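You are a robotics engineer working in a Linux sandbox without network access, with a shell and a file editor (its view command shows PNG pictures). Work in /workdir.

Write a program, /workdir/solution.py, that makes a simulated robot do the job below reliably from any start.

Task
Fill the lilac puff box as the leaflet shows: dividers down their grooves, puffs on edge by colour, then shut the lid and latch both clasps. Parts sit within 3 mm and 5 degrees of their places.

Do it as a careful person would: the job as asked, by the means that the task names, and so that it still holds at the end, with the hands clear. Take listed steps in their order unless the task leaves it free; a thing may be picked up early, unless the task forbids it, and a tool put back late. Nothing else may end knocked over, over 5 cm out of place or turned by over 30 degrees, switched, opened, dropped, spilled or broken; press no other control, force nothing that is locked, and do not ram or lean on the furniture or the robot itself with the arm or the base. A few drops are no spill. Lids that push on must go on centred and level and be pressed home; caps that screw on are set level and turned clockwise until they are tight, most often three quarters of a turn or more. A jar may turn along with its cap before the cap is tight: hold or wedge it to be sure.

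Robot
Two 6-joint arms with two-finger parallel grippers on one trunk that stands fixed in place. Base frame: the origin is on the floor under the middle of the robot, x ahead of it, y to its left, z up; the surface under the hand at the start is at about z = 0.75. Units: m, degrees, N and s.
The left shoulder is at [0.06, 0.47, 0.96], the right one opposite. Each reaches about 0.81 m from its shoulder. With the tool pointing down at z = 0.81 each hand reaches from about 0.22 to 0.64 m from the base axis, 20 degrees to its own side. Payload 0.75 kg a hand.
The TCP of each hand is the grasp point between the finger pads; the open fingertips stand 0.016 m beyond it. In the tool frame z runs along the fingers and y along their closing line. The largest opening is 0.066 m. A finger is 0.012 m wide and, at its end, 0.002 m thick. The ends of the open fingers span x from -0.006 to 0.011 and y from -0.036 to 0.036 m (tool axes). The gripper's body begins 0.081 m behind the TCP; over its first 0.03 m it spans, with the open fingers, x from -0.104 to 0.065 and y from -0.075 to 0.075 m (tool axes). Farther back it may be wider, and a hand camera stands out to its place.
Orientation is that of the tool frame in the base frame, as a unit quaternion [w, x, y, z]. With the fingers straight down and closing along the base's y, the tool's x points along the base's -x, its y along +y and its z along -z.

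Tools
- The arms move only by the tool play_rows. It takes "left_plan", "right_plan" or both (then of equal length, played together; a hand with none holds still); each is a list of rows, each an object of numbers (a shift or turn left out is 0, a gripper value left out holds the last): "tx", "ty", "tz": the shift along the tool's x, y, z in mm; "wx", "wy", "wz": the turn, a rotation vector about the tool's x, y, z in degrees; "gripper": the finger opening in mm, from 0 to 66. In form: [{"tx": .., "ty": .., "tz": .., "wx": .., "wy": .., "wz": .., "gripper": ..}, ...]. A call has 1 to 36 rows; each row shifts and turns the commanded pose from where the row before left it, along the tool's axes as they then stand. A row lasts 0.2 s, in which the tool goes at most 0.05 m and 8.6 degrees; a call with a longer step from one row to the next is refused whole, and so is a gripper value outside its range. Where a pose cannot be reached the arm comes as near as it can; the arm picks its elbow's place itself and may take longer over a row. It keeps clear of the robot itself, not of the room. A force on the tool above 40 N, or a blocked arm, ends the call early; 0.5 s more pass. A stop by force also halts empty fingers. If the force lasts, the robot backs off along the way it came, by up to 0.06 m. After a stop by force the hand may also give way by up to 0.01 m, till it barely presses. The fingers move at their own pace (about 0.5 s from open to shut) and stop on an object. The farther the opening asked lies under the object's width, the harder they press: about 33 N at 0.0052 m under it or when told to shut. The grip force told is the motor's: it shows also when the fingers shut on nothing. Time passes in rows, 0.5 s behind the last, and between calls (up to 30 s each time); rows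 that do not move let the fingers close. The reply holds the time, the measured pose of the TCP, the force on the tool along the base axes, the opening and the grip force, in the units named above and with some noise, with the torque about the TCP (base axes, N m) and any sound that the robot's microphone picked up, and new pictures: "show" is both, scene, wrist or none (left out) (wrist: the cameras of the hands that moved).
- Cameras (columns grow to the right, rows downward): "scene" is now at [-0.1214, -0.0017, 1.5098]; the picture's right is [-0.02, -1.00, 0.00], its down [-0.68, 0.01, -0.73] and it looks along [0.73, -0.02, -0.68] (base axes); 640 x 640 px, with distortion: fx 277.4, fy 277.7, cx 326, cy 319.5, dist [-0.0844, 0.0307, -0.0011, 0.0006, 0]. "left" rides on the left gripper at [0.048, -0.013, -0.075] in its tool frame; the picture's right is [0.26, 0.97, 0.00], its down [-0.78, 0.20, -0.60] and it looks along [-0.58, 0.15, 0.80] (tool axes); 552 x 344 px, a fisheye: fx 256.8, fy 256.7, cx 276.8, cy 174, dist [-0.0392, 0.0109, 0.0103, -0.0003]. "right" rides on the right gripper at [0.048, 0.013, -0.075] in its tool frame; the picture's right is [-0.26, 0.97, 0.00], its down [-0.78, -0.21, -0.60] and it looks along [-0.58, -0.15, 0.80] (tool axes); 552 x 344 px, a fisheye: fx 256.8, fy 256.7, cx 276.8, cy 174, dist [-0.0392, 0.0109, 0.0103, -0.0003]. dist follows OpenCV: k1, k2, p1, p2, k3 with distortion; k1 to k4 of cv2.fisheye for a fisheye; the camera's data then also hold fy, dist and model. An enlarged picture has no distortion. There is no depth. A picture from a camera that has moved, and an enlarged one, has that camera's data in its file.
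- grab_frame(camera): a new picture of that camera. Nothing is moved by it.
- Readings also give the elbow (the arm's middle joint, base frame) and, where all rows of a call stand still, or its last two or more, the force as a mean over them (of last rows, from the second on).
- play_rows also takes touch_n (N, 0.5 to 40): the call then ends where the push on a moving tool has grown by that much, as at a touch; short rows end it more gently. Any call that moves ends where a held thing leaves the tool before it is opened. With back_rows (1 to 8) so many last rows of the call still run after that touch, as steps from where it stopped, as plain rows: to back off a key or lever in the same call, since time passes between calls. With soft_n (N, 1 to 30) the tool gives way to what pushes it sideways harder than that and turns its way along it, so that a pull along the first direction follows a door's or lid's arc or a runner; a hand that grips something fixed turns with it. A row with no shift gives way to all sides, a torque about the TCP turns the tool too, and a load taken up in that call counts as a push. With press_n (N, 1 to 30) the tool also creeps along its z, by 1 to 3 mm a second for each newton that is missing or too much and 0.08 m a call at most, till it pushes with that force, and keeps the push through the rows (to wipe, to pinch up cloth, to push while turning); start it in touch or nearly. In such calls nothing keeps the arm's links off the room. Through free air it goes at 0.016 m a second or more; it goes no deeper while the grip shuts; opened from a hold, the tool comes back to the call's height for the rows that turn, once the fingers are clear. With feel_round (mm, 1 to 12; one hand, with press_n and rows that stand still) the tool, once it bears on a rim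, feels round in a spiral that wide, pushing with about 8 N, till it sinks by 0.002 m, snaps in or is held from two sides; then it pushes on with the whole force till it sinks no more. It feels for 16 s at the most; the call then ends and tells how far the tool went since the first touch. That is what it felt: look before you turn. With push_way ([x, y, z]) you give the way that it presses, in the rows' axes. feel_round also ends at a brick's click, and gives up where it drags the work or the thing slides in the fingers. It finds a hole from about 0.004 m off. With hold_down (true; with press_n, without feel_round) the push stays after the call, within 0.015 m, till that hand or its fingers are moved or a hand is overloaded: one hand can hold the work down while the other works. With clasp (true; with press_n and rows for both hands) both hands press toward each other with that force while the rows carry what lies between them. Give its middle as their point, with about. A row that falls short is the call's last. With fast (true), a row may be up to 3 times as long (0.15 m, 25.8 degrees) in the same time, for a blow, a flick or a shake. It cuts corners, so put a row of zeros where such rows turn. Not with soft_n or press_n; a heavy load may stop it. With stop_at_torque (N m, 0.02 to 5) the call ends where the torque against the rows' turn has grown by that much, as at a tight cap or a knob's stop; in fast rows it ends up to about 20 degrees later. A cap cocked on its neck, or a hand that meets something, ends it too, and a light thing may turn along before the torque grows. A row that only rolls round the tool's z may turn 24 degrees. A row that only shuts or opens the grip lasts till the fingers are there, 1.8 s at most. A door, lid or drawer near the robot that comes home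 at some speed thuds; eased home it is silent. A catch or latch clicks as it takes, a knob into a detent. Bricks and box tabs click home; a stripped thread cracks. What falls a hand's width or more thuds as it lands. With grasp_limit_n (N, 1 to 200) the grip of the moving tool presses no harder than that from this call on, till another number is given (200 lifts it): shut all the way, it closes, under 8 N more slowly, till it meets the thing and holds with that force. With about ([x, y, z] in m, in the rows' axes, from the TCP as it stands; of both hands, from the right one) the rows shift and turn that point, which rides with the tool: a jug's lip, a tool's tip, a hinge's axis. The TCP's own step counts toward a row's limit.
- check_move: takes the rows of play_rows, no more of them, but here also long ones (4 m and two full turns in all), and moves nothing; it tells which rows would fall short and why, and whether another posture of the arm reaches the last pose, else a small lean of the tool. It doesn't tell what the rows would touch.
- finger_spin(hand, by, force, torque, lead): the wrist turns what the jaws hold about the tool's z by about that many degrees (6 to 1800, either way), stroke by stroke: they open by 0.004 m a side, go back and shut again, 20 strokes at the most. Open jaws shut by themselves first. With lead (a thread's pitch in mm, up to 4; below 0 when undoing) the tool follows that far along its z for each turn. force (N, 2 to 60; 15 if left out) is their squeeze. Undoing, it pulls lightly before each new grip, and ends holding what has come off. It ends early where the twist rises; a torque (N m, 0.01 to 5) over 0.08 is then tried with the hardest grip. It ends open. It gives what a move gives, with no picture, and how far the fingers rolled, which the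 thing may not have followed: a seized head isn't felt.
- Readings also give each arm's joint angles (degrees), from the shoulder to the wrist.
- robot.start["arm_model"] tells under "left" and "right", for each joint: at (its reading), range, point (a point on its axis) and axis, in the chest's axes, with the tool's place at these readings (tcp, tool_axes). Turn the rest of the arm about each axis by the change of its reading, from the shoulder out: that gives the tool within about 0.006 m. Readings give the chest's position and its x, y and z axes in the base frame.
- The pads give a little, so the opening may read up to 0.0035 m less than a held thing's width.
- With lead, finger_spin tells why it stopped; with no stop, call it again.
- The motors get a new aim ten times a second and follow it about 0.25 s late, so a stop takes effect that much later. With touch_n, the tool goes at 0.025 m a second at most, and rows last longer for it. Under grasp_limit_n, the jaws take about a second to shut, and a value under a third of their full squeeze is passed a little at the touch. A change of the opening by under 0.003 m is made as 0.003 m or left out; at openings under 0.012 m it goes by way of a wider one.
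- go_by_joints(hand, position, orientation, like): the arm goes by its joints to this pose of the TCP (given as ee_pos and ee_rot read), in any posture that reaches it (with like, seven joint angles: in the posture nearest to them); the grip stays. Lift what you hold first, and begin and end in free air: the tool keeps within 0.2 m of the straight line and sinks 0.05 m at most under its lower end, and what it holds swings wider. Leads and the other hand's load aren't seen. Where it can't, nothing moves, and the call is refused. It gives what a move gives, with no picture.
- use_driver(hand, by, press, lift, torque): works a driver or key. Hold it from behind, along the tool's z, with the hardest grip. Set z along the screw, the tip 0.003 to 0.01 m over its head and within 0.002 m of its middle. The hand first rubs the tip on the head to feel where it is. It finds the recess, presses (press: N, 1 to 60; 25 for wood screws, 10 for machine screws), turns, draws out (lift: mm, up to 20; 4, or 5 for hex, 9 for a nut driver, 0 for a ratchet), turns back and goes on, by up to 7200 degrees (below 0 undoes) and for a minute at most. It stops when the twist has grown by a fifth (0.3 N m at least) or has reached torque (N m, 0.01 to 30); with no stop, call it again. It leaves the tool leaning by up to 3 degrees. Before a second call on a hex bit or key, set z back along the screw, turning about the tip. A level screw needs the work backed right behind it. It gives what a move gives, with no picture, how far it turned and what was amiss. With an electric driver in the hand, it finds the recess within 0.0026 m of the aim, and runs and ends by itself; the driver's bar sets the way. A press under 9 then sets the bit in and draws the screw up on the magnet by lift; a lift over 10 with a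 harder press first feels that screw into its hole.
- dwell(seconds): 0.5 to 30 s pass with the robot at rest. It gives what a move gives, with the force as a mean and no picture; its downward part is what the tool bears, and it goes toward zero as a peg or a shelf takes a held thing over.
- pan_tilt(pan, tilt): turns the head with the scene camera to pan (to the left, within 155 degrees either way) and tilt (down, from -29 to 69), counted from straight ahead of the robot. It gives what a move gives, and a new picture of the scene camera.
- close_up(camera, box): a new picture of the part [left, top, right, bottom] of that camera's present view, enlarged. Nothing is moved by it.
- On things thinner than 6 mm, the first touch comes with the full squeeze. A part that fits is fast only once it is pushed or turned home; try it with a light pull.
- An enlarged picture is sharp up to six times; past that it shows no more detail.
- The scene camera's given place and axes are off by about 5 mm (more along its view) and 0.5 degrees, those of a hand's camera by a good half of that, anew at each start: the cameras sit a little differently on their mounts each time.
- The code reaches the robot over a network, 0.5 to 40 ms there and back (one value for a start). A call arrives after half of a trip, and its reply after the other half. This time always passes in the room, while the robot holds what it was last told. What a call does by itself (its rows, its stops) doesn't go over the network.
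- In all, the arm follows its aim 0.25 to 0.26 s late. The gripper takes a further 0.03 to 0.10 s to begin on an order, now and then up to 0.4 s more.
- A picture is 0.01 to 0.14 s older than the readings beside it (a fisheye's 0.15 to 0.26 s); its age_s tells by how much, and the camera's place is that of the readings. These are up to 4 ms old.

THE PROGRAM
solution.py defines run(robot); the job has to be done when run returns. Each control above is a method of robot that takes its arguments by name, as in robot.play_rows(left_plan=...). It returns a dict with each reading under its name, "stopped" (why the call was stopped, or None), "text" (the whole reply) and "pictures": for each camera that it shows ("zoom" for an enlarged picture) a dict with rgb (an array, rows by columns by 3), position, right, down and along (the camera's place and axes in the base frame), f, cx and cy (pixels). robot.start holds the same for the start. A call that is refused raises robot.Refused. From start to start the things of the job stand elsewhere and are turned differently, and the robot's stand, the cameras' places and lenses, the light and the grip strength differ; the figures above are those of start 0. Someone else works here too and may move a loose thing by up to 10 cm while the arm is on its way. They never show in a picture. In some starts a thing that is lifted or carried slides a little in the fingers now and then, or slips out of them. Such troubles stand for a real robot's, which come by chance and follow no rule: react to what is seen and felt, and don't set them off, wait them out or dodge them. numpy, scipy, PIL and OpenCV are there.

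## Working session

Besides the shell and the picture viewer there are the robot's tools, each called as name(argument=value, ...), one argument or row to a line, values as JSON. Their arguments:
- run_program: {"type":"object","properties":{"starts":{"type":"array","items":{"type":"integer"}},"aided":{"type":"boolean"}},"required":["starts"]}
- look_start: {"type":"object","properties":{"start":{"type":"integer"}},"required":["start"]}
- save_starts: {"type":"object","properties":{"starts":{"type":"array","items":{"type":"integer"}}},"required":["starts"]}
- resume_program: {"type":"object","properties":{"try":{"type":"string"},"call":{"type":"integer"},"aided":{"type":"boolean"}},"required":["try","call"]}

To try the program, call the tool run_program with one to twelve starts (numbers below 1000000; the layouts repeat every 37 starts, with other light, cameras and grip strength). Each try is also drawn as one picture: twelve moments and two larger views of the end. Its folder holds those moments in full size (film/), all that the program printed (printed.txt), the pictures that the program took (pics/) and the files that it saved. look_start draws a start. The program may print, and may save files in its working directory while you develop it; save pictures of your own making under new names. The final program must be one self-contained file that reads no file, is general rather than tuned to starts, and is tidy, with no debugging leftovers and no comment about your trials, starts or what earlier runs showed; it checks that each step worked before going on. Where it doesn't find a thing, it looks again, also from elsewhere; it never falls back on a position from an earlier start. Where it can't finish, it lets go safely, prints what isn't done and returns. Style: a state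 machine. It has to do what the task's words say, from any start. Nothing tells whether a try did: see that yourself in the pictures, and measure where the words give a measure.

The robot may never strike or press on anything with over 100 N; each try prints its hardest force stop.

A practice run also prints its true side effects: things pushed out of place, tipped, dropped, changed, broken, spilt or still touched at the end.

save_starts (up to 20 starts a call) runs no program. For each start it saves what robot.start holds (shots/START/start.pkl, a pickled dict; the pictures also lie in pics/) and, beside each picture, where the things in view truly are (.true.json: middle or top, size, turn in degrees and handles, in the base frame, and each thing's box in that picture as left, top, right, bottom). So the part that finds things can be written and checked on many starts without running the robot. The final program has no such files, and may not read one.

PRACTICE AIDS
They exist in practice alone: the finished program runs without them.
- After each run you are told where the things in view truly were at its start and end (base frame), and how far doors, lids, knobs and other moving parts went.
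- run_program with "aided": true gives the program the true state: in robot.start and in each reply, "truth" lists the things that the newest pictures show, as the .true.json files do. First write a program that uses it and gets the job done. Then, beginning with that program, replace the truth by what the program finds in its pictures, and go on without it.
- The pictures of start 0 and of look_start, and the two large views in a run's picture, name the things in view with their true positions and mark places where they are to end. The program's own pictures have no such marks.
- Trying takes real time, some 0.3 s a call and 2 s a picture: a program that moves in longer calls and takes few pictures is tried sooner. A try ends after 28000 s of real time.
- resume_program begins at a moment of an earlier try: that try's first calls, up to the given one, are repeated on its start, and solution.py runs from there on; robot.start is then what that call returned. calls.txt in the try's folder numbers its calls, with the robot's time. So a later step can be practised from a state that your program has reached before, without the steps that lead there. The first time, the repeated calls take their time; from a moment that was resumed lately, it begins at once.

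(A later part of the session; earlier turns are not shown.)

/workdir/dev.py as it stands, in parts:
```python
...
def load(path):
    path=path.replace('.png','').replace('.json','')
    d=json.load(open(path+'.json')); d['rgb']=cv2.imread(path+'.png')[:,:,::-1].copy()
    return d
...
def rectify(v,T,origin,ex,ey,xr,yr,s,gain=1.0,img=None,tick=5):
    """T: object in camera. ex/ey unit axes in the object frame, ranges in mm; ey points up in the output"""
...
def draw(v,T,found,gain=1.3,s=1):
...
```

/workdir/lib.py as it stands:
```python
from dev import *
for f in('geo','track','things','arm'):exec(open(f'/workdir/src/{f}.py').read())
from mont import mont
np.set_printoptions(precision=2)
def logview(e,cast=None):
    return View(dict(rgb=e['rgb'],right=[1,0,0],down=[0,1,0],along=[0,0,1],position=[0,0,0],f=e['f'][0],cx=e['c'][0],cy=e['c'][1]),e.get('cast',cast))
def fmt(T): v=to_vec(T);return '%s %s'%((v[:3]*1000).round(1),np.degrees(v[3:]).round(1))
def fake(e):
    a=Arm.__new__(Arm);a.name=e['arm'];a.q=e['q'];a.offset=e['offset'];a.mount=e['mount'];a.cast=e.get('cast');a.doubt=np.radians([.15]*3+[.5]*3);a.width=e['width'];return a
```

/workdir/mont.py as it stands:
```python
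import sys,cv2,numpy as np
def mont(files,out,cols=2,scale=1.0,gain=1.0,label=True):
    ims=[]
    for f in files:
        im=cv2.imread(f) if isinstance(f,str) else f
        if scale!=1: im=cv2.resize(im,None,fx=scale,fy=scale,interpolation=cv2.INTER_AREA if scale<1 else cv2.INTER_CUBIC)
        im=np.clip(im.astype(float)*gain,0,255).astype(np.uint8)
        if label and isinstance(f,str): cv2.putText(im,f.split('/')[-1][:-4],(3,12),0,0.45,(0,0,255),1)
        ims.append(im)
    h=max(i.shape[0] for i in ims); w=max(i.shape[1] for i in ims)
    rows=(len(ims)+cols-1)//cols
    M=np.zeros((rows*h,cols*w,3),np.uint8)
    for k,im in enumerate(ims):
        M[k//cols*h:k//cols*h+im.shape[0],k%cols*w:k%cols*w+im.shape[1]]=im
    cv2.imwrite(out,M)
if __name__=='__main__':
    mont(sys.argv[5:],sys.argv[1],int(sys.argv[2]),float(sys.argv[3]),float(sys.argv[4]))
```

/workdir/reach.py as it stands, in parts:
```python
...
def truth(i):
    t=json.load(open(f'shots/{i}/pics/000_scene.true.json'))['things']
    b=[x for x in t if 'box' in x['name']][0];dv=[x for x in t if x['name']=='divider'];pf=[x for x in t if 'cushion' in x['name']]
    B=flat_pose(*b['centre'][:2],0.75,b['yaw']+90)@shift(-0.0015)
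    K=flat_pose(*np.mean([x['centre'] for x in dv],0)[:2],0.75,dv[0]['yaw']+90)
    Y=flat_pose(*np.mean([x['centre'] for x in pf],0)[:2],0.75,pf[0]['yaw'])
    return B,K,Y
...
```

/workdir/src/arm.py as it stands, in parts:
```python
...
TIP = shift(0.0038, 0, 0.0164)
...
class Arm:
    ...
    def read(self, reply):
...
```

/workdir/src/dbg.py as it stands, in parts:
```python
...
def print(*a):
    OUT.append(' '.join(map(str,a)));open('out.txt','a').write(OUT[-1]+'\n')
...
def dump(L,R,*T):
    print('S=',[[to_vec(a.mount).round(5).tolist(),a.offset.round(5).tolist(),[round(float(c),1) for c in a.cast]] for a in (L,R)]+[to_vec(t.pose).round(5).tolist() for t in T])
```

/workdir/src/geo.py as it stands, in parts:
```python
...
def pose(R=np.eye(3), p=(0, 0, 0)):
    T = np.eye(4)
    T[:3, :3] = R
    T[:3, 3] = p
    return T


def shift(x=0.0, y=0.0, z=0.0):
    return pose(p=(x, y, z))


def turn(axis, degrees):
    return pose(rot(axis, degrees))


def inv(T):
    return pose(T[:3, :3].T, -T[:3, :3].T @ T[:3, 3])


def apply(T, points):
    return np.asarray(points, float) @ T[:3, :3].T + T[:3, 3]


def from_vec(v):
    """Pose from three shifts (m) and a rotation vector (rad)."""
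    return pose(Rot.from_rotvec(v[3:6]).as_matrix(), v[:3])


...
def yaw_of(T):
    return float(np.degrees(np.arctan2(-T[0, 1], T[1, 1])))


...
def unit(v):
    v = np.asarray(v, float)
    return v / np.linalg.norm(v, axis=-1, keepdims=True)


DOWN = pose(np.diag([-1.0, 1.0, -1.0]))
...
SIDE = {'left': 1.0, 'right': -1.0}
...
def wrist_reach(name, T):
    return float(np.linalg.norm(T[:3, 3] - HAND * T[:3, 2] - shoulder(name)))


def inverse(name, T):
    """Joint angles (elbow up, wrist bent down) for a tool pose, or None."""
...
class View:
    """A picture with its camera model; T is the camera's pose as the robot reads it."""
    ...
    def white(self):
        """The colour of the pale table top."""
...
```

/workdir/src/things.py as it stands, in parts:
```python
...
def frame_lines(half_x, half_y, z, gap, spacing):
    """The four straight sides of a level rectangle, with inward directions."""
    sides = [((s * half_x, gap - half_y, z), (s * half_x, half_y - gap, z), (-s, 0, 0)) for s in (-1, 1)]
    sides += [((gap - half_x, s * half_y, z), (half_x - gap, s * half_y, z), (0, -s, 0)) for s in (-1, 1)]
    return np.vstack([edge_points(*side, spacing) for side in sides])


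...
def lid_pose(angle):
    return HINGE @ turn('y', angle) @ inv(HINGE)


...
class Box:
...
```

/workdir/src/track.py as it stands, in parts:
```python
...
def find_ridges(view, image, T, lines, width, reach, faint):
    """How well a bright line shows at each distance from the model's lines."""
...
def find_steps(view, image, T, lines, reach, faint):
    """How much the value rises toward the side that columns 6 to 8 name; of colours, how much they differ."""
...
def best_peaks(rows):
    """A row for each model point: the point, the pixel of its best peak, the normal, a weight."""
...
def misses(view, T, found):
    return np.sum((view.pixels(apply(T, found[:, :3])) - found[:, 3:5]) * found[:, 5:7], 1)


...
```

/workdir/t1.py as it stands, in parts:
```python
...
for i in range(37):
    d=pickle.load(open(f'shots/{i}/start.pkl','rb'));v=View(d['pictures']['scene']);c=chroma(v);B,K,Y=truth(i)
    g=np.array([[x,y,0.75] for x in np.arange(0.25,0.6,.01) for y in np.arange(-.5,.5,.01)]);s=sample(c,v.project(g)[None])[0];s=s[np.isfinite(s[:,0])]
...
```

View /workdir/v/a.png

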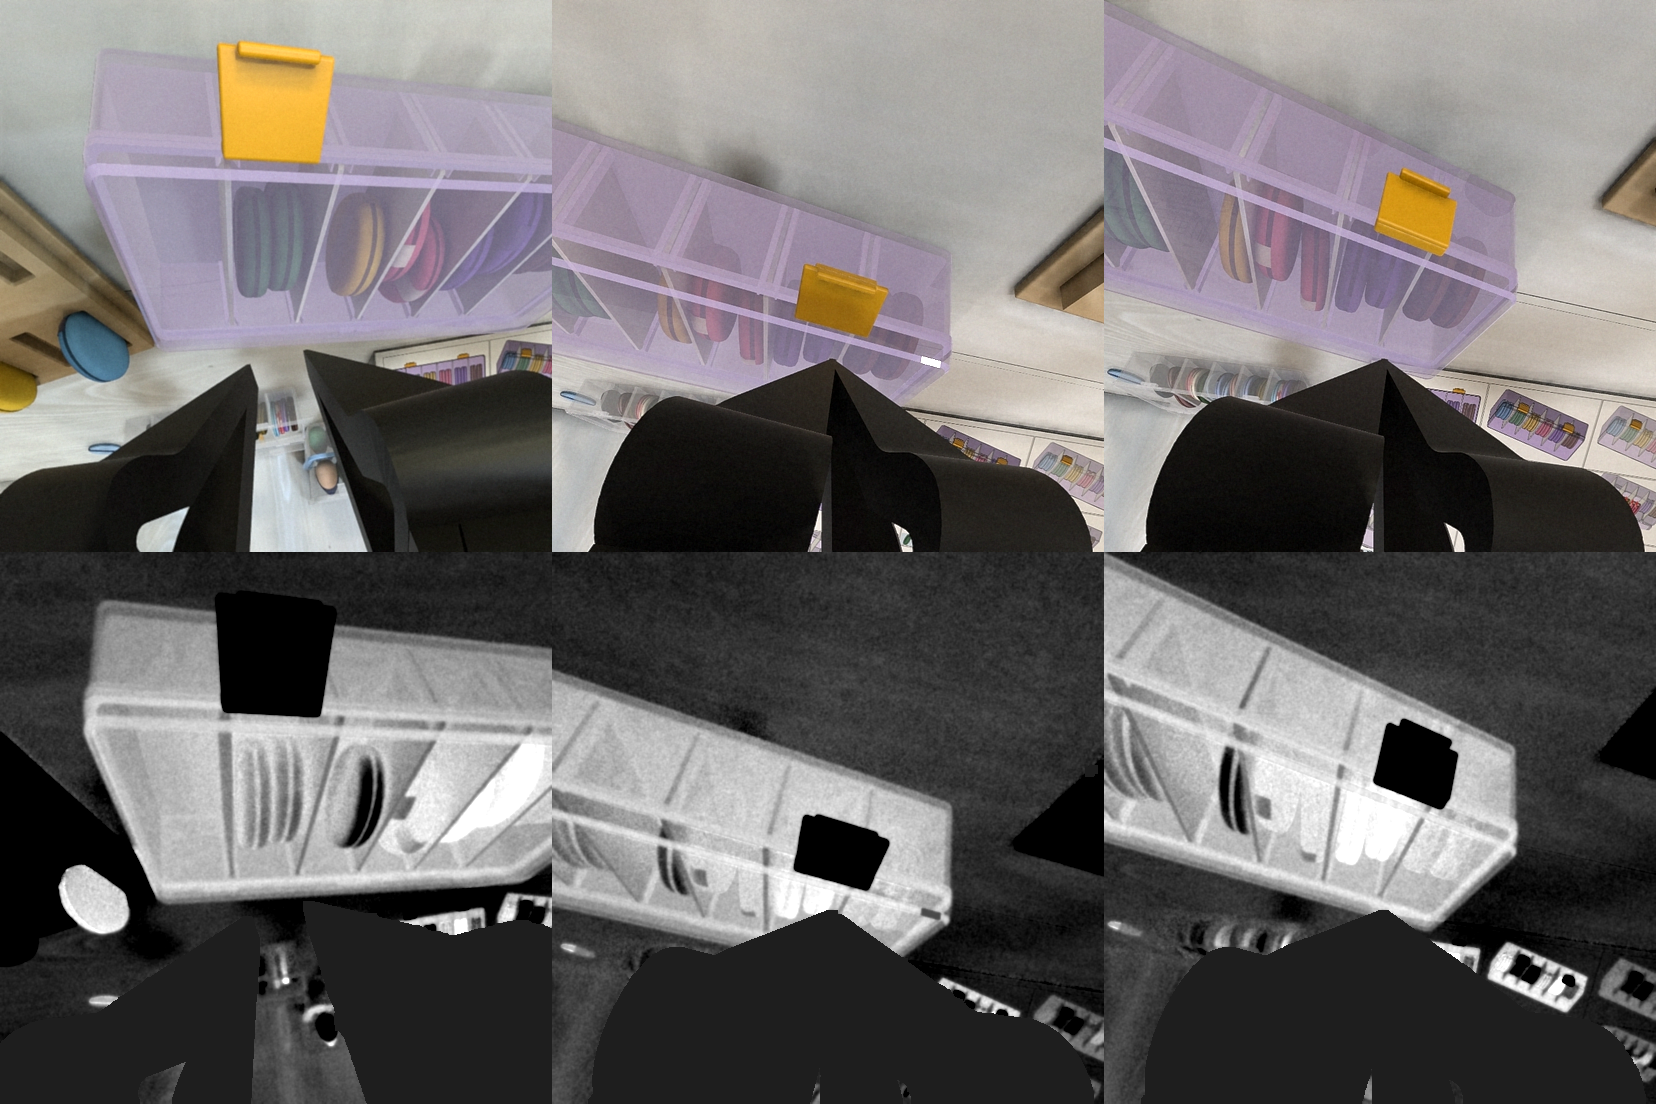

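```bash
cd /workdir && cat > t15.py <<'EOF'
from lib import *
from scipy.optimize import least_squares
LOG=pickle.load(open('runs/019_start0/log.pkl','rb'))
def ring(hx,hy,z,r=0.003):
    a=np.radians([0,45,90]);c=np.column_stack([hx-r+r*np.cos(a),hy-r+r*np.sin(a),z+0*a])
    return np.vstack([c*[sx,sy,1] for sx in(1,-1) for sy in(1,-1)])
def hull_idx(eye,P):
    return cv2.convexHull(((P-eye)[:,:2]/(eye[2]-P[:,2:])).astype(np.float32),returnPoints=False)[:,0]
def shape(s): return np.vstack([ring(s[0],s[1],0),ring(s[2],s[3],s[4]),ring(.0506,.1349,.058)])
def clasp(c,y,ang):
    P=np.array([[x,yy,z] for x in(-c[2],0) for yy in(-c[3],c[3]) for z in(c[4],-c[5])]+[[x,yy,z] for x in(-c[2]-.003,) for yy in(-.011,.011) for z in(-c[5]+.003,-c[5]+.0005)])
    return apply(shift(c[0],y,c[1])@turn('y',ang),P)
ks=[0,1,2,5,24];V=[logview(LOG[k]) for k in ks];T0=[LOG[k]['T'] for k in ks]
s=np.array([.049,.1335,.0506,.1349,.070,.0489,.1332,.069]);c=np.array([-.0515,.066,.002,.016,.002,.022]);ang=np.full(10,65.)
X=np.zeros((len(ks),6))
def segs(eye,P,sp):
    h=hull_idx(eye,P);o=[]
    for i,j in zip(h,np.roll(h,-1)):
        n=int(np.linalg.norm(P[i]-P[j])/sp)
        o+=[(i,j,(k+.5)/n) for k in range(n)]
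    return np.array(o)
def pts(P,sg): i,j=sg[:,0].astype(int),sg[:,1].astype(int);return P[i]+sg[:,2:]*(P[j]-P[i]),unit(P[j]-P[i])
def bead(s): return frame_lines(s[5],s[6],s[7],.008,.006)
for it,reach in enumerate((14,10,6,4,3,3)):
    obs=[]
    for n,v in enumerate(V):
        T=T0[n]@from_vec(X[n]);eye=inv(T)[:3,3]
        def add(fn,P,image,sp,faint):
            sg=segs(eye,P,sp);p,t=pts(P,sg);L=np.hstack([p,t,unit(P.mean(0)-p)]);r=best_peaks(find_steps(v,image,T,L,reach,faint))
            idx=[np.argmin(np.linalg.norm(p-q,axis=1)) for q in r[:,:3]]
            if len(r): obs.append((n,lambda s,c,ang,sg=sg[idx]:pts(fn(s,c,ang),sg)[0],r))
        add(lambda s,c,ang:shape(s),shape(s),v.plastic,.005,.02)
        for m,y in enumerate((.075,-.075)):
            add(lambda s,c,ang,y=y,m=m,n=n:clasp(c,y,ang[2*n+m]),clasp(c,y,ang[2*n+m]),np.clip(-v.lilac,-.2,.6),.002,.1)
        L=bead(s);r=best_peaks(find_ridges(v,np.where(np.isnan(v.plastic),np.nan,v.shade).astype(np.float32),T,L,.003,reach,.02));idx=[np.argmin(np.linalg.norm(L[:,:3]-q,axis=1)) for q in r[:,:3]]
        obs.append((n,lambda s,c,ang,idx=idx,N=len(L):frame_lines(.0489,.1332,.069,.008,.006)[idx,:3]*[s[5]/.0489,s[6]/.1332,s[7]/.069],r))
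        L=Box().rim;L=L[L[:,0]<-.048];r=best_peaks(find_ridges(v,np.where(np.isnan(v.plastic),np.nan,v.shade).astype(np.float32),T,L,.0035,reach,.02));obs.append((n,lambda s,c,ang,p=r[:,:3]:p,r))
    s0,c0=s.copy(),c.copy()
    def res(z):
        s,c,ang,X=z[:8],z[8:14],z[14:24]*1000,z[24:].reshape(-1,6);o=[]
        for n,fn,r in obs: o.append(misses(V[n],T0[n]@from_vec(X[n]),np.hstack([fn(s,c,ang),r[:,3:]]))*r[:,7])
        return np.concatenate(o+[(s-s0)/.003,(c-c0)/.003,(ang-65)/30,(X/[.004,.004,.004,.02,.02,.02]).ravel()])
    z=least_squares(res,np.r_[s,c,ang/1000,X.ravel()],loss='cauchy',f_scale=reach/4,x_scale=.001).x
    s,c,ang,X=z[:8],z[8:14],z[14:24]*1000,z[24:].reshape(-1,6);print(s*1000,c*1000,ang)
print(X*[1000,1000,1000,57,57,57]);ims=[]
for n,v in enumerate(V):
    ims.append(draw(v,T0[n]@from_vec(X[n]),np.vstack([np.hstack([fn(s,c,ang),r[:,3:]]) for m,fn,r in obs if m==n]),190/v.white.max()))
e=LOG[4];v=logview(e)
pickle.dump([T0[n]@from_vec(X[n]) for n in range(5)],open('v/shutT.pkl','wb'))
mont(ims,'v/a.png',3,1)
EOF
python t15.py
```

```text
[ 52.08 134.06  50.33 136.17  69.57  48.75 129.42  70.11] [-59.52  64.11   3.37  16.18   8.14  15.92] [92.35 65.   65.31 65.   65.   83.87 79.98 65.   43.14 65.  ]
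[ 51.4  133.31  49.94 135.33  70.04  48.5  129.72  69.49] [-56.57  64.21   3.71  16.16   5.52  18.34] [91.81 65.   62.35 65.   65.   69.56 78.79 65.   21.11 65.  ]
[ 51.52 133.89  50.83 136.2   70.14  48.59 131.09  69.7 ] [-55.32  64.47   3.64  16.31   4.14  19.99] [89.19 65.   65.19 65.   65.   74.32 78.79 65.   22.21 65.  ]
[ 50.43 133.31  50.02 135.25  71.28  48.55 131.19  69.23] [-54.82  64.21   3.71  16.21   3.76  20.31] [87.53 65.   65.14 65.   65.   68.35 77.76 65.   20.94 65.  ]
[ 50.66 133.72  50.19 135.55  71.79  48.65 131.66  69.49] [-55.09  64.38   3.5   16.32   3.88  20.35] [91.34 65.   64.69 65.   65.   74.52 77.35 65.   21.89 65.  ]
[ 50.64 133.76  50.13 135.56  71.85  48.64 131.73  69.4 ] [-55.08  64.3    3.69  16.33   3.94  20.35] [91.19 65.   63.57 65.   65.   67.86 77.57 65.   20.99 65.  ]
[[-0.78 -1.57 -3.08 -0.15  0.46 -0.08]
 [ 0.96 -1.07 -3.9  -0.02 -0.11 -0.01]
 [ 0.72  2.43 -3.02 -0.28 -0.03 -0.18]
 [ 1.38 -2.3  -2.27 -0.36  0.82 -0.44]
 [ 0.64 -1.3  -2.71 -0.96  0.87 -0.7 ]]
```

View /workdir/v/a.png

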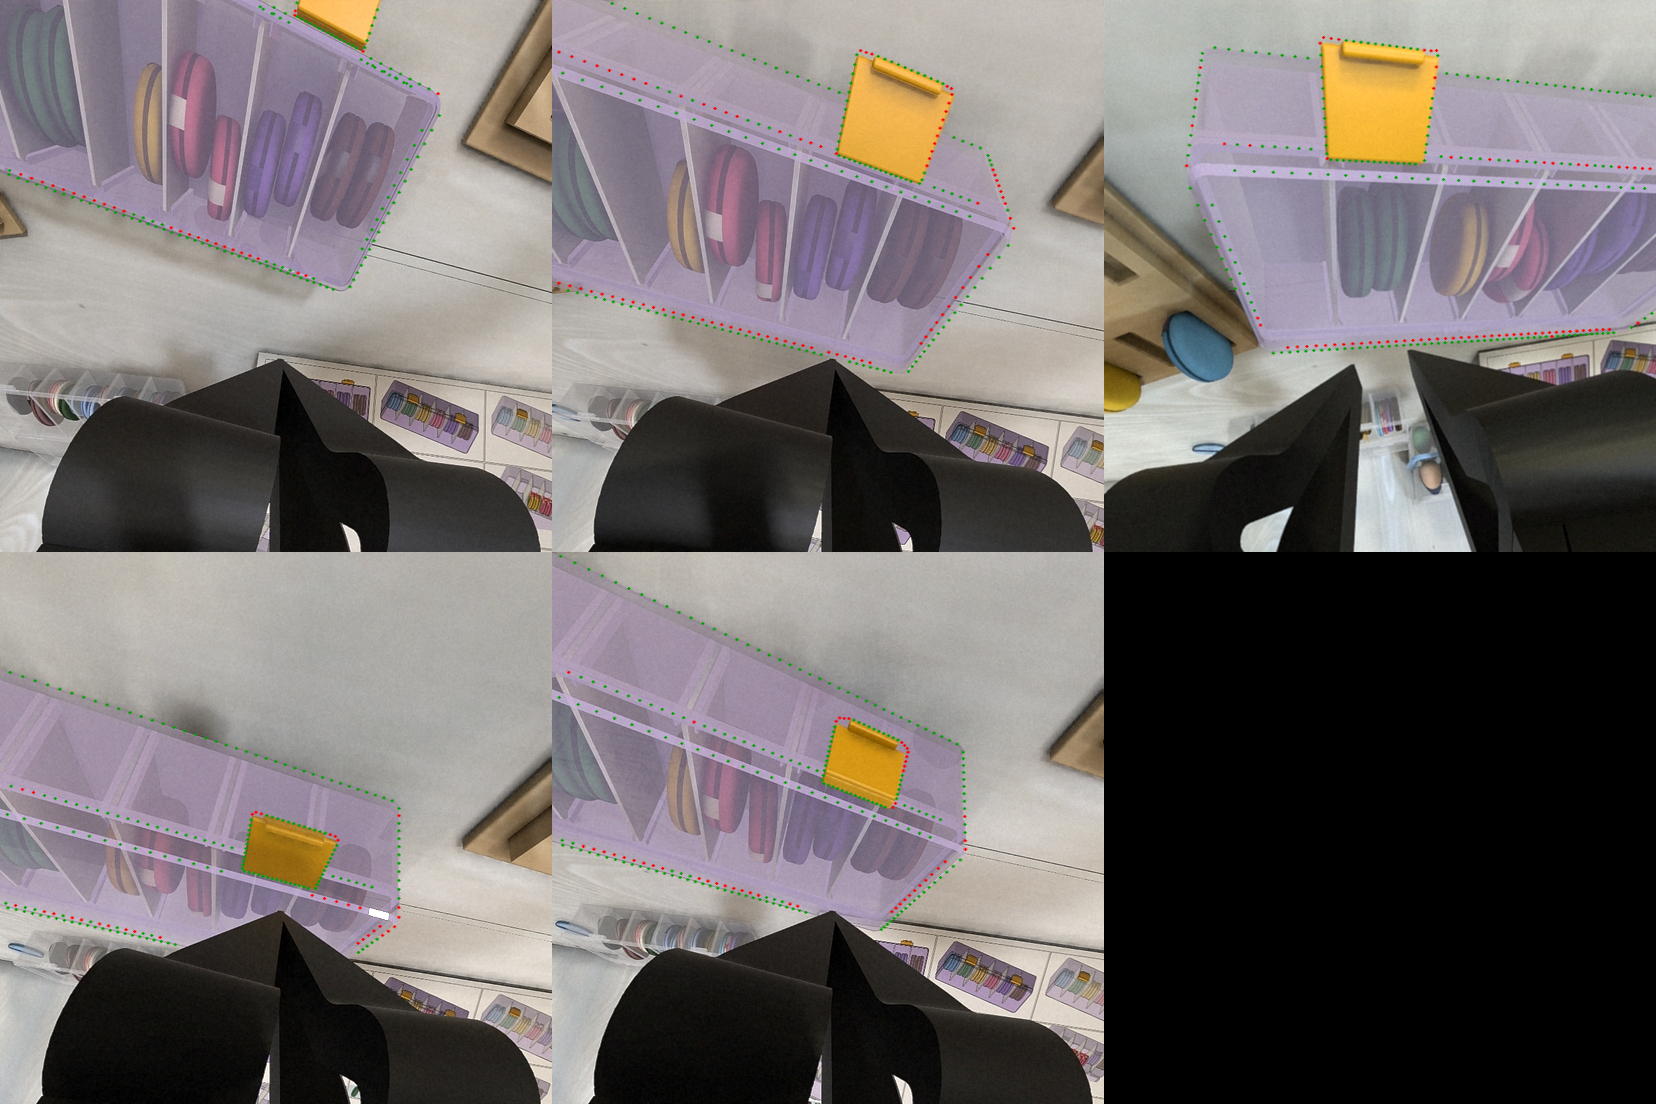

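```bash
cd /workdir
sed -n 1,25p reach.py; cat > t16.py <<'EOF'
from lib import *
import importlib.util
src=open('reach.py').read();exec(src[:src.index('\nfor ')] if '\nfor ' in src else src)
ims=[]
for i in range(37):
    B,K,Y=truth(i);B=B@shift(0.0026)
    st=pickle.load(open(f'shots/{i}/start.pkl','rb'));v=View(st['pictures']['scene'])
    o=rectify(v,inv(v.T)@B,(0,0,0),(0,-1,0),(1,0,0),(-330,270),(-120,330),0.42,tick=100)
    o=np.clip(o*(200/v.white.max()),0,255).astype(np.uint8)
    cv2.rectangle(o,(int((330-135)*.42),int((330-180)*.42)),(int((330+135)*.42),int((330+50)*.42)),(0,160,0))
    cv2.putText(o,'%d %.2f %.2f %d'%(i,B[0,3],B[1,3],yaw_of(B)),(60,180),0,.4,(0,0,255));ims.append(o)
mont(ims,'v/a.png',6,1)
EOF
python t16.py
```

```text
from dev import *
exec(open('src/geo.py').read())
def truth(i):
    t=json.load(open(f'shots/{i}/pics/000_scene.true.json'))['things']
    b=[x for x in t if 'box' in x['name']][0];dv=[x for x in t if x['name']=='divider'];pf=[x for x in t if 'cushion' in x['name']]
    B=flat_pose(*b['centre'][:2],0.75,b['yaw']+90)@shift(-0.0015)
    K=flat_pose(*np.mean([x['centre'] for x in dv],0)[:2],0.75,dv[0]['yaw']+90)
    Y=flat_pose(*np.mean([x['centre'] for x in pf],0)[:2],0.75,pf[0]['yaw'])
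    return B,K,Y
def need(n,T,lim=0.592):
    for k,t in enumerate((0,10,20,30,40)):
        if wrist_reach(n,T@turn('y',-t)@DOWN)<lim: return str(k)
    return '.'
if __name__=='__main__':
  for i in range(37):
    B,K,Y=truth(i)
    g=lambda n:''.join(need(n,B@shift(0,y,0.12)) for y in np.arange(2,-3,-1)*0.044)
    c=lambda n:''.join(need(n,B@shift(0,y,0.128)) for y in np.arange(2.5,-3,-1)*0.044)
    y=lambda n:'/'.join(''.join(need(n,Y@shift(x,y,0.13)) for y in np.arange(1.5,-2,-1)*0.052) for x in (0.097,0,-0.097))
    print('%2d'%i,'groove L',g('left'),'R',g('right'),' comp L',c('left'),'R',c('right'),' rack',''.join(need('left',K@shift(0,y,0.12)) for y in np.arange(2,-3,-1)*0.038),' tray R',y('right'),'L',y('left'))
 0 groove L 00001 R ..300  comp L 000012 R ..4100  rack 00000  tray R 0000/0000/0000 L ..../..../....
 1 groove L 00024 R ..421  comp L 00013. R ...310  rack 00000  tray R 0000/0000/0000 L ..../..../....
 2 groove L 00001 R ..410  comp L 000002 R ...300  rack 00000  tray R 0000/0000/0000 L ..../..../4...
 3 groove L 00012 R ..400  comp L 000013 R ...200  rack 00000  tray R 0000/0000/0000 L ..../..../....
 4 groove L 00000 R ...20  comp L 000000 R ....00  rack 00000  tray R 0000/0000/0000 L ..../..../....
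 5 groove L 00002 R ....3  comp L 000013 R ....43  rack 00000  tray R 0000/0000/0000 L ..../..../....
 6 groove L 0013. R 20000  comp L 0002.. R 310000  rack 00000  tray R 0000/0000/0000 L ..../..../....
 7 groove L 0124. R 40000  comp L 0023.. R .20000  rack 00000  tray R 0000/0000/0000 L ..../..../....
 8 groove L 00002 R .4210  comp L 000004 R ..3100  rack 00000  tray R 0000/0000/0000 L ..../..../....
 9 groove L 004.. R 32100  comp L 002... R 432100  rack 00000  tray R 0000/0000/0000 L ..../..../....
10 groove L 0124. R ..300  comp L 01234. R ..4200  rack 00000  tray R 0000/0000/0000 L ..../..../....
11 groove L 00001 R .3210  comp L 00000. R .42100  rack 00000  tray R 0000/0000/0000 L ..../..../....
12 groove L 00000 R ...42  comp L 000000 R ....31  rack 00000  tray R 1000/0000/0000 L ..../..../3...
13 groove L 00000 R .2000  comp L 000000 R .31000  rack 00000  tray R 0000/0000/0000 L ..../..../....
14 groove L 00024 R ...43  comp L 00013. R ....43  rack 00000  tray R 1000/0000/0000 L ..../..../....
15 groove L 00000 R ...10  comp L 000000 R ...300  rack 00000  tray R 0000/0000/0000 L ..../..../....
16 groove L 00001 R ...20  comp L 000002 R ...300  rack 00000  tray R 0000/0000/0000 L ..../..../....
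17 groove L 00002 R ...31  comp L 000013 R ...420  rack 00000  tray R 3211/0000/0000 L ..../..../....
18 groove L 00002 R 31000  comp L 00000. R 321000  rack 00000  tray R 0000/0000/0000 L ..../..../....
19 groove L 00000 R ...40  comp L 000000 R ....20  rack 00000  tray R 0000/0000/0000 L ..../..../3...
20 groove L 00001 R ..410  comp L 000012 R ...310  rack 00000  tray R 0000/0000/0000 L ..../..../....
21 groove L 00000 R .....  comp L 000000 R .....4  rack 00000  tray R 0000/0000/0000 L ..../..../....
22 groove L 00000 R ..421  comp L 000000 R ...310  rack 00000  tray R 0000/0000/0000 L ..../4.../13..
23 groove L 00012 R ...10  comp L 000123 R ...300  rack 00000  tray R 0000/0000/0000 L ..../..../....
24 groove L 00000 R ..320  comp L 000001 R ..4210  rack 00000  tray R 0000/0000/0000 L ..../..../4...
25 groove L 00012 R .....  comp L 000013 R ......  rack 00000  tray R 3210/0000/0000 L ..../..../2...
26 groove L 000.. R 10000  comp L 0003.. R 200000  rack 00000  tray R 0000/0000/0000 L ..../..../....
27 groove L 001.. R .4332  comp L 0004.. R ..4322  rack 00000  tray R 0000/0000/0000 L ..../..../....
28 groove L 002.. R 43211  comp L 000... R .43211  rack 00000  tray R 0000/0000/0000 L ..../..../....
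29 groove L 00000 R ..432  comp L 000001 R ...432  rack 00000  tray R 0000/0000/0000 L ..../4.../14..
30 groove L 0014. R 42100  comp L 0002.. R .32000  rack 00000  tray R 0000/0000/0000 L ..../..../....
31 groove L 00001 R .....  comp L 000012 R .....4  rack 00000  tray R 3211/0000/0000 L ..../..../....
32 groove L 00000 R ....3  comp L 000000 R .....2  rack 00000  tray R 0000/0000/0000 L 4.../1.../0...
33 groove L 00001 R .....  comp L 000002 R .....4  rack 00000  tray R 3210/0000/0000 L ..../..../4...
34 groove L 00000 R ....4  comp L 000000 R .....3  rack 00000  tray R 2100/0000/0000 L ..../..../....
35 groove L 002.. R 31000  comp L 0014.. R 420000  rack 00000  tray R 0000/0000/0000 L ..../..../....
36 groove L 00000 R ...31  comp L 000001 R ...420  rack 00000  tray R 0000/0000/0000 L ..../3.../1...
```

View /workdir/v/a.png

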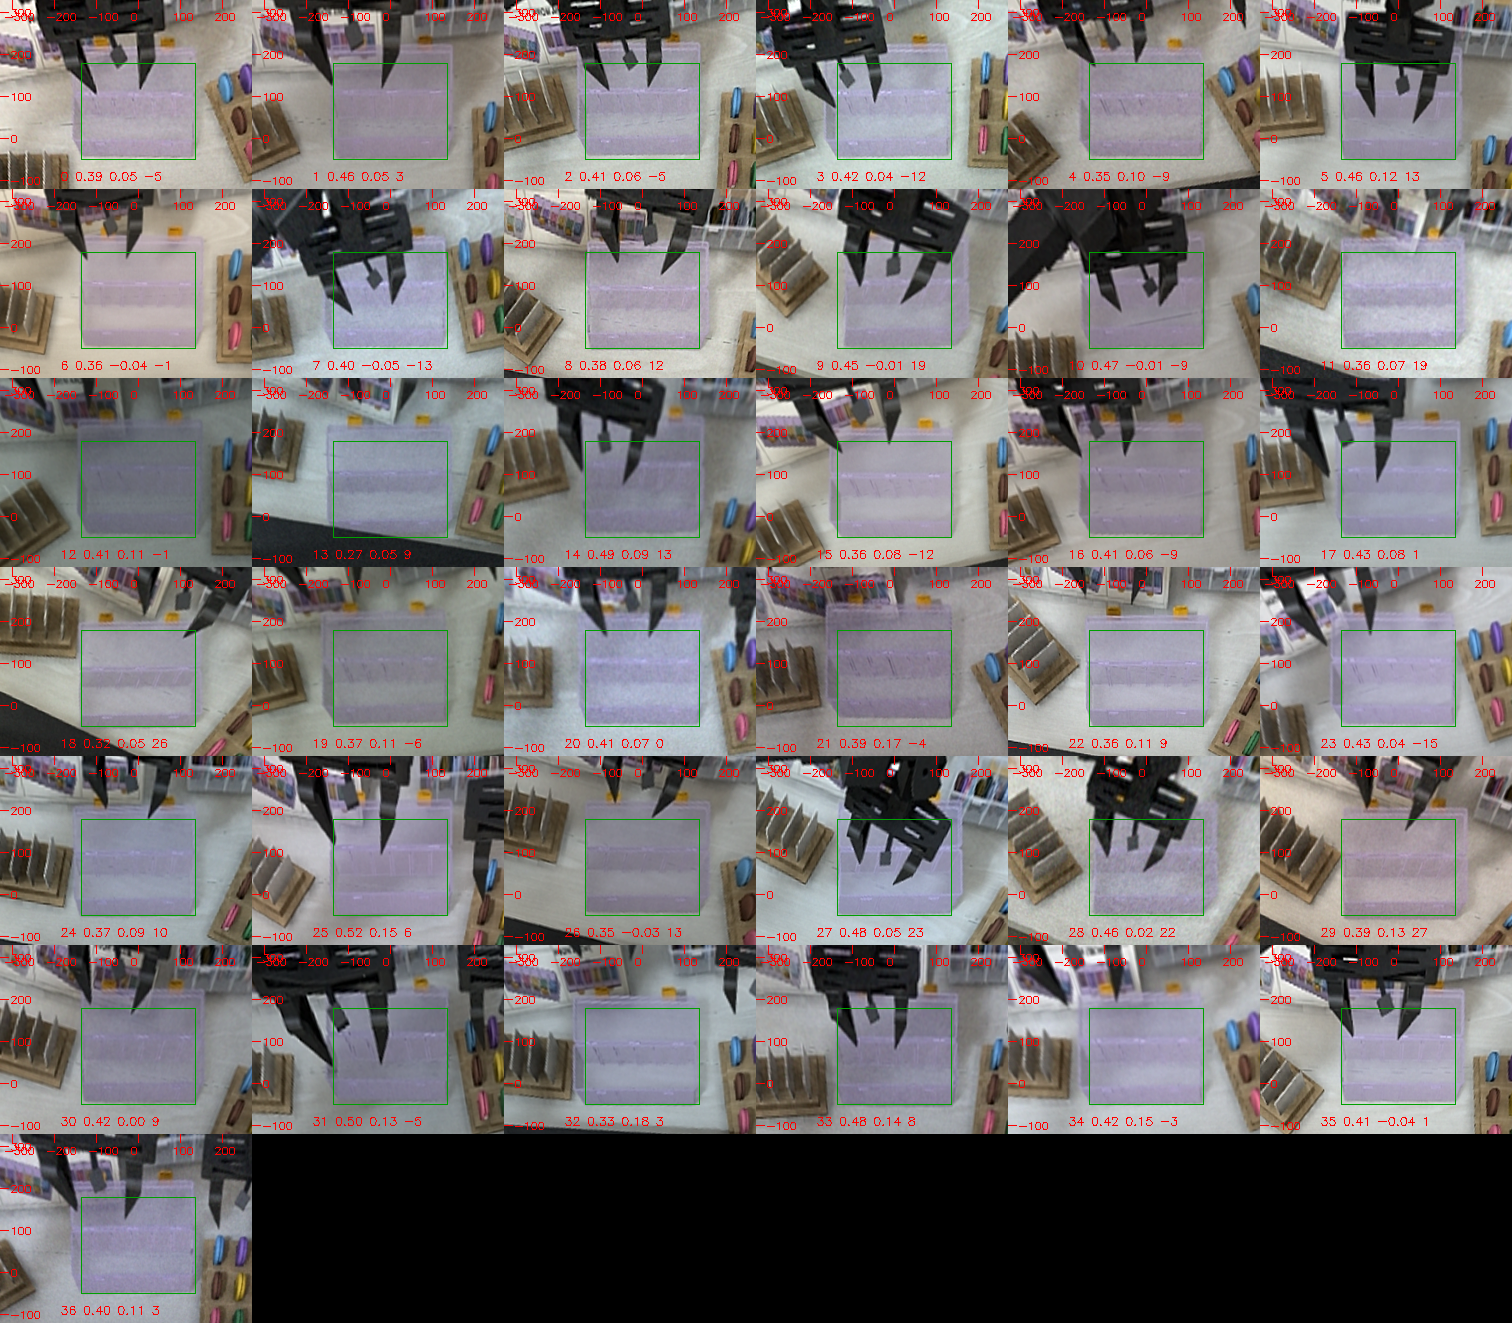

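```bash
cd /workdir && cat > t17.py <<'EOF'
from lib import *
def aim(point,heading,tilt,roll=0): return pose(p=point)@turn('z',heading)@turn('y',-tilt)@DOWN@turn('z',roll)@inv(TIP)
def finger(w,s):
    h=np.arange(0,60,0.5)
    return np.vstack([np.column_stack([x,s*y,16.4-h]) for x in(-1.2-.354*h,8.8+.189*h) for y in(w/2-.13+.097*h,w/2+1.6+.459*h)])/1000
body=np.array([[x,y,z] for x in(-.104,.065) for y in(-.075,.075) for z in(-.081,-.111)])
def report(th,r,y,h,t,roll,w):
    p=apply(lid_pose(th),[0.053-r/1000,y/1000,0.0582+0.0065]);T=aim(p,h,t,roll);o=[]
    for s in(1,-1):
        P=apply(T,finger(w,s))*1000;tip=P[0];Q=P[P[:,1]<135]
        if not len(Q): o.append('out');continue
        a=np.degrees(np.arctan2(Q[:,2]-58.2,53-Q[:,0]));a=np.where(a<-90,a+360,a);rr=np.hypot(Q[:,2]-58.2,53-Q[:,0])
        if s==1: k=np.argmin(a-np.degrees(np.arcsin(13.3/rr)));o.append('push %.0f r %.0f lap %.0f'%(a[k]-np.degrees(np.arcsin(13.3/rr[k])),rr[k],135-tip[1]))
        else: k=np.argmax(a);o.append('catch %.0f r %.0f lap %.0f zmin %.0f'%(a[k],rr[k],135-tip[1],Q[:,2].min()))
    b=apply(T,body)*1000
    print(th,(r,y,h,t,roll,w),o,'body zmin %.0f xmax %.0f xmin %.0f'%(b[:,2].min(),b[:,0].max(),b[:,0].min()))
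for row in [(182,62,102,-65,60,-55,56),(165,62,102,-65,60,-55,56),(145,64,104,-68,60,-45,56),(120,68,110,-75,60,-25,56),(95,70,114,-85,60,-5,46),(75,70,114,-90,60,10,40),(55,70,114,-90,60,25,40),(35,70,114,-90,60,35,44),(25,70,114,-90,60,35,50),(25,70,116,-90,60,35,56),(30,70,122,-90,60,20,56)]: report(*row)
print()
for row in [(186,62,100,-70,60,-55,66),(165,62,100,-70,60,-55,66),(145,62,104,-70,60,-45,56),(120,66,110,-78,60,-25,50),(95,70,114,-85,60,-5,40),(75,70,114,-90,60,10,36),(55,70,114,-90,60,25,36),(35,70,114,-90,60,30,50),(28,70,116,-90,60,30,50)]: report(*row)
EOF
python t17.py
```

```text
182 (62, 102, -65, 60, -55, 56) ['push 182 r 77 lap 15', 'catch 170 r 49 lap 50 zmin 67'] body zmin 15 xmax 198 xmin -11
165 (62, 102, -65, 60, -55, 56) ['push 167 r 75 lap 15', 'catch 150 r 55 lap 50 zmin 85'] body zmin 33 xmax 198 xmin -11
145 (64, 104, -68, 60, -45, 56) ['push 149 r 80 lap 15', 'catch 131 r 69 lap 48 zmin 104'] body zmin 55 xmax 202 xmin -20
120 (68, 110, -75, 60, -25, 56) ['push 128 r 91 lap 14', 'catch 106 r 72 lap 39 zmin 120'] body zmin 87 xmax 189 xmin -30
95 (70, 114, -85, 60, -5, 46) ['push 104 r 102 lap 20', 'catch 83 r 76 lap 26 zmin 125'] body zmin 118 xmax 146 xmin -26
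75 (70, 114, -90, 60, 10, 40) ['push 85 r 77 lap 25', 'catch 69 r 102 lap 22 zmin 120'] body zmin 113 xmax 126 xmin -51
55 (70, 114, -90, 60, 25, 40) ['push 65 r 75 lap 27', 'catch 52 r 98 lap 19 zmin 107'] body zmin 92 xmax 112 xmin -95
35 (70, 114, -90, 60, 35, 44) ['push 46 r 62 lap 29', 'catch 34 r 97 lap 17 zmin 88'] body zmin 72 xmax 96 xmin -124
25 (70, 114, -90, 60, 35, 50) ['push 37 r 58 lap 30', 'catch 25 r 99 lap 16 zmin 77'] body zmin 62 xmax 89 xmin -131
25 (70, 116, -90, 60, 35, 56) ['push 39 r 58 lap 29', 'catch 22 r 98 lap 13 zmin 75'] body zmin 62 xmax 89 xmin -131
30 (70, 122, -90, 60, 20, 56) ['push 42 r 54 lap 20', 'catch 28 r 100 lap 11 zmin 86'] body zmin 76 xmax 87 xmin -112

186 (62, 100, -70, 60, -55, 66) ['push 187 r 83 lap 16', 'catch 170 r 44 lap 54 zmin 66'] body zmin 10 xmax 209 xmin -7
165 (62, 100, -70, 60, -55, 66) ['push 171 r 80 lap 16', 'catch 146 r 64 lap 54 zmin 89'] body zmin 33 xmax 209 xmin -6
145 (62, 104, -70, 60, -45, 56) ['push 150 r 79 lap 15', 'catch 131 r 66 lap 47 zmin 102'] body zmin 54 xmax 204 xmin -19
120 (66, 110, -78, 60, -25, 50) ['push 126 r 91 lap 17', 'catch 107 r 70 lap 37 zmin 117'] body zmin 85 xmax 192 xmin -26
95 (70, 114, -85, 60, -5, 40) ['push 103 r 102 lap 21', 'catch 85 r 75 lap 26 zmin 125'] body zmin 118 xmax 146 xmin -26
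75 (70, 114, -90, 60, 10, 36) ['push 84 r 76 lap 25', 'catch 70 r 102 lap 22 zmin 120'] body zmin 113 xmax 126 xmin -51
55 (70, 114, -90, 60, 25, 36) ['push 64 r 74 lap 27', 'catch 53 r 98 lap 19 zmin 108'] body zmin 92 xmax 112 xmin -95
35 (70, 114, -90, 60, 30, 50) ['push 48 r 60 lap 29', 'catch 33 r 100 lap 17 zmin 88'] body zmin 74 xmax 95 xmin -119
28 (70, 116, -90, 60, 30, 50) ['push 39 r 57 lap 27', 'catch 28 r 99 lap 15 zmin 82'] body zmin 67 xmax 90 xmin -125
```

```bash
cd /workdir && cat >> t17.py <<'EOF'
print()
SW=[(184,62,100,-65,58,-55,60),(165,62,102,-65,58,-55,60),(145,62,104,-68,58,-45,56),(120,66,110,-75,58,-25,50),(95,70,114,-80,58,-5,40),(75,70,114,-80,58,5,38),(55,70,114,-80,58,15,42),(35,70,114,-80,58,22,56),(20,66,112,-80,58,25,66),(11,66,114,-80,58,25,66),(11,66,122,-80,58,25,66)]
for row in SW: report(*row)
src=open('reach.py').read();exec(src[src.index('def truth'):src.index('def need')])
for i in range(37):
    B=truth(i)[0]@shift(0.004);o=[];worst=0
    for th,r,y,h,t,roll,w in SW:
        T=B@aim(apply(lid_pose(th),[0.053-r/1000,y/1000,0.0647]),h,t,roll);q=inverse('left',T);worst=max(worst,wrist_reach('left',T))
        o.append('x' if q is None else '%.0f'%np.degrees(q[5]))
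    def latch(n,y,b): return B@shift(-0.03,y,0.06)@turn('y',-20)@turn('z',-90*SIDE[n])@turn('y',-b)@DOWN@inv(TIP)
    ls=[[next((b for b in range(0,60,5) if wrist_reach(n,shift(z=.04)@latch(n,y,b))<.59 and inverse(n,latch(n,y,b)) is not None),99) for n in SIDE] for y in(.075,-.075)]
    print(i,' '.join(o),'%.2f'%worst,ls)
EOF
python t17.py | tail -48
```

```text
184 (62, 100, -65, 58, -55, 60) ['push 183 r 78 lap 16', 'catch 171 r 48 lap 54 zmin 66'] body zmin 17 xmax 199 xmin -10
165 (62, 102, -65, 58, -55, 60) ['push 169 r 76 lap 14', 'catch 149 r 65 lap 52 zmin 86'] body zmin 38 xmax 199 xmin -10
145 (62, 104, -68, 58, -45, 56) ['push 149 r 78 lap 14', 'catch 131 r 67 lap 48 zmin 102'] body zmin 58 xmax 201 xmin -20
120 (66, 110, -75, 58, -25, 50) ['push 125 r 90 lap 16', 'catch 107 r 70 lap 38 zmin 117'] body zmin 90 xmax 189 xmin -30
95 (70, 114, -80, 58, -5, 40) ['push 102 r 101 lap 19', 'catch 86 r 75 lap 28 zmin 125'] body zmin 122 xmax 143 xmin -37
75 (70, 114, -80, 58, 5, 38) ['push 84 r 73 lap 21', 'catch 69 r 113 lap 26 zmin 122'] body zmin 122 xmax 102 xmin -52
55 (70, 114, -80, 58, 15, 42) ['push 65 r 63 lap 23', 'catch 53 r 113 lap 24 zmin 110'] body zmin 104 xmax 87 xmin -92
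35 (70, 114, -80, 58, 22, 56) ['push 49 r 57 lap 25', 'catch 36 r 115 lap 23 zmin 90'] body zmin 83 xmax 73 xmin -121
20 (66, 112, -80, 58, 25, 66) ['push 36 r 46 lap 28', 'catch 25 r 116 lap 24 zmin 71'] body zmin 65 xmax 69 xmin -131
11 (66, 114, -80, 58, 25, 66) ['push 22 r 41 lap 26', 'catch 19 r 114 lap 22 zmin 61'] body zmin 55 xmax 65 xmin -135
11 (66, 122, -80, 58, 25, 66) ['push 22 r 41 lap 18', 'catch 15 r 107 lap 14 zmin 61'] body zmin 55 xmax 65 xmin -135
0 79 76 81 97 117 130 145 158 166 169 169 0.43 [[0, 20], [0, 0]]
1 74 70 76 92 112 126 141 154 162 165 165 0.45 [[0, 25], [5, 0]]
2 76 73 79 95 116 129 144 157 164 167 167 0.44 [[0, 30], [0, 0]]
3 64 61 68 87 108 122 137 149 156 158 158 0.49 [[0, 25], [0, 0]]
4 86 82 88 103 123 136 151 163 171 174 174 0.39 [[0, 35], [0, 0]]
5 90 86 90 103 122 135 151 164 173 x x 0.39 [[0, 99], [0, 5]]
6 86 81 85 98 116 130 146 161 169 172 172 0.43 [[0, 0], [10, 0]]
7 53 50 58 77 100 114 129 142 149 151 152 0.53 [[0, 0], [15, 0]]
8 106 102 105 115 131 145 161 x x -172 -172 0.34 [[0, 15], [0, 0]]
9 106 102 104 110 125 140 158 174 x x -175 0.41 [[0, 0], [25, 0]]
10 47 44 53 73 96 111 126 139 145 147 148 0.55 [[0, 20], [15, 0]]
11 116 114 119 128 142 156 173 -173 -165 -163 -163 0.29 [[0, 10], [0, 0]]
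12 83 79 85 101 120 134 148 161 169 172 172 0.41 [[0, 40], [0, 0]]
13 119 116 121 131 145 158 x -170 -162 -160 -160 0.26 [[0, 5], [0, 0]]
14 82 78 82 96 116 129 145 159 167 170 170 0.43 [[0, 99], [5, 5]]
15 79 75 81 98 119 132 146 159 166 168 169 0.43 [[0, 30], [0, 0]]
16 71 68 75 92 113 127 141 154 161 163 163 0.46 [[0, 30], [0, 0]]
17 79 75 80 96 116 130 144 158 165 168 168 0.43 [[0, 35], [0, 0]]
18 x x x 148 163 x x -154 -152 -152 -152 0.25 [[0, 0], [0, 0]]
19 85 81 87 103 123 136 150 163 171 173 174 0.40 [[0, 40], [0, 0]]
20 83 79 84 99 119 132 147 160 168 171 171 0.41 [[0, 25], [0, 0]]
21 85 81 87 104 124 137 151 164 171 173 174 0.40 [[0, 99], [0, 15]]
22 106 102 106 117 134 146 162 x -174 -171 -170 0.31 [[0, 30], [0, 0]]
23 58 55 63 82 105 119 134 146 152 154 154 0.52 [[0, 30], [0, 0]]
24 105 100 104 115 132 145 160 x x -173 -172 0.33 [[0, 25], [0, 0]]
25 67 64 71 88 110 124 138 151 158 160 160 0.48 [[0, 99], [0, 30]]
26 116 114 117 124 138 153 171 -175 -168 -166 -166 0.36 [[0, 0], [15, 0]]
27 104 101 103 111 126 141 158 174 x x -175 0.39 [[0, 25], [20, 0]]
28 108 105 107 113 129 144 161 x x -173 -172 0.39 [[0, 10], [20, 0]]
29 118 115 120 129 144 158 174 -171 -163 -161 -161 0.27 [[0, 35], [0, 0]]
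30 95 90 93 103 121 135 151 166 175 x x 0.41 [[0, 5], [15, 0]]
31 60 57 66 85 107 121 135 147 154 156 156 0.51 [[0, 99], [0, 15]]
32 103 98 102 116 134 146 161 175 x -172 -172 0.30 [[0, 50], [0, 5]]
33 78 74 80 96 116 130 145 158 165 168 168 0.43 [[0, 99], [0, 15]]
34 79 76 82 99 120 133 147 160 167 169 169 0.42 [[0, 99], [0, 10]]
35 76 71 76 90 110 124 140 154 162 165 166 0.46 [[0, 0], [20, 0]]
36 90 86 91 105 124 137 152 165 174 x x 0.38 [[0, 35], [0, 0]]
```

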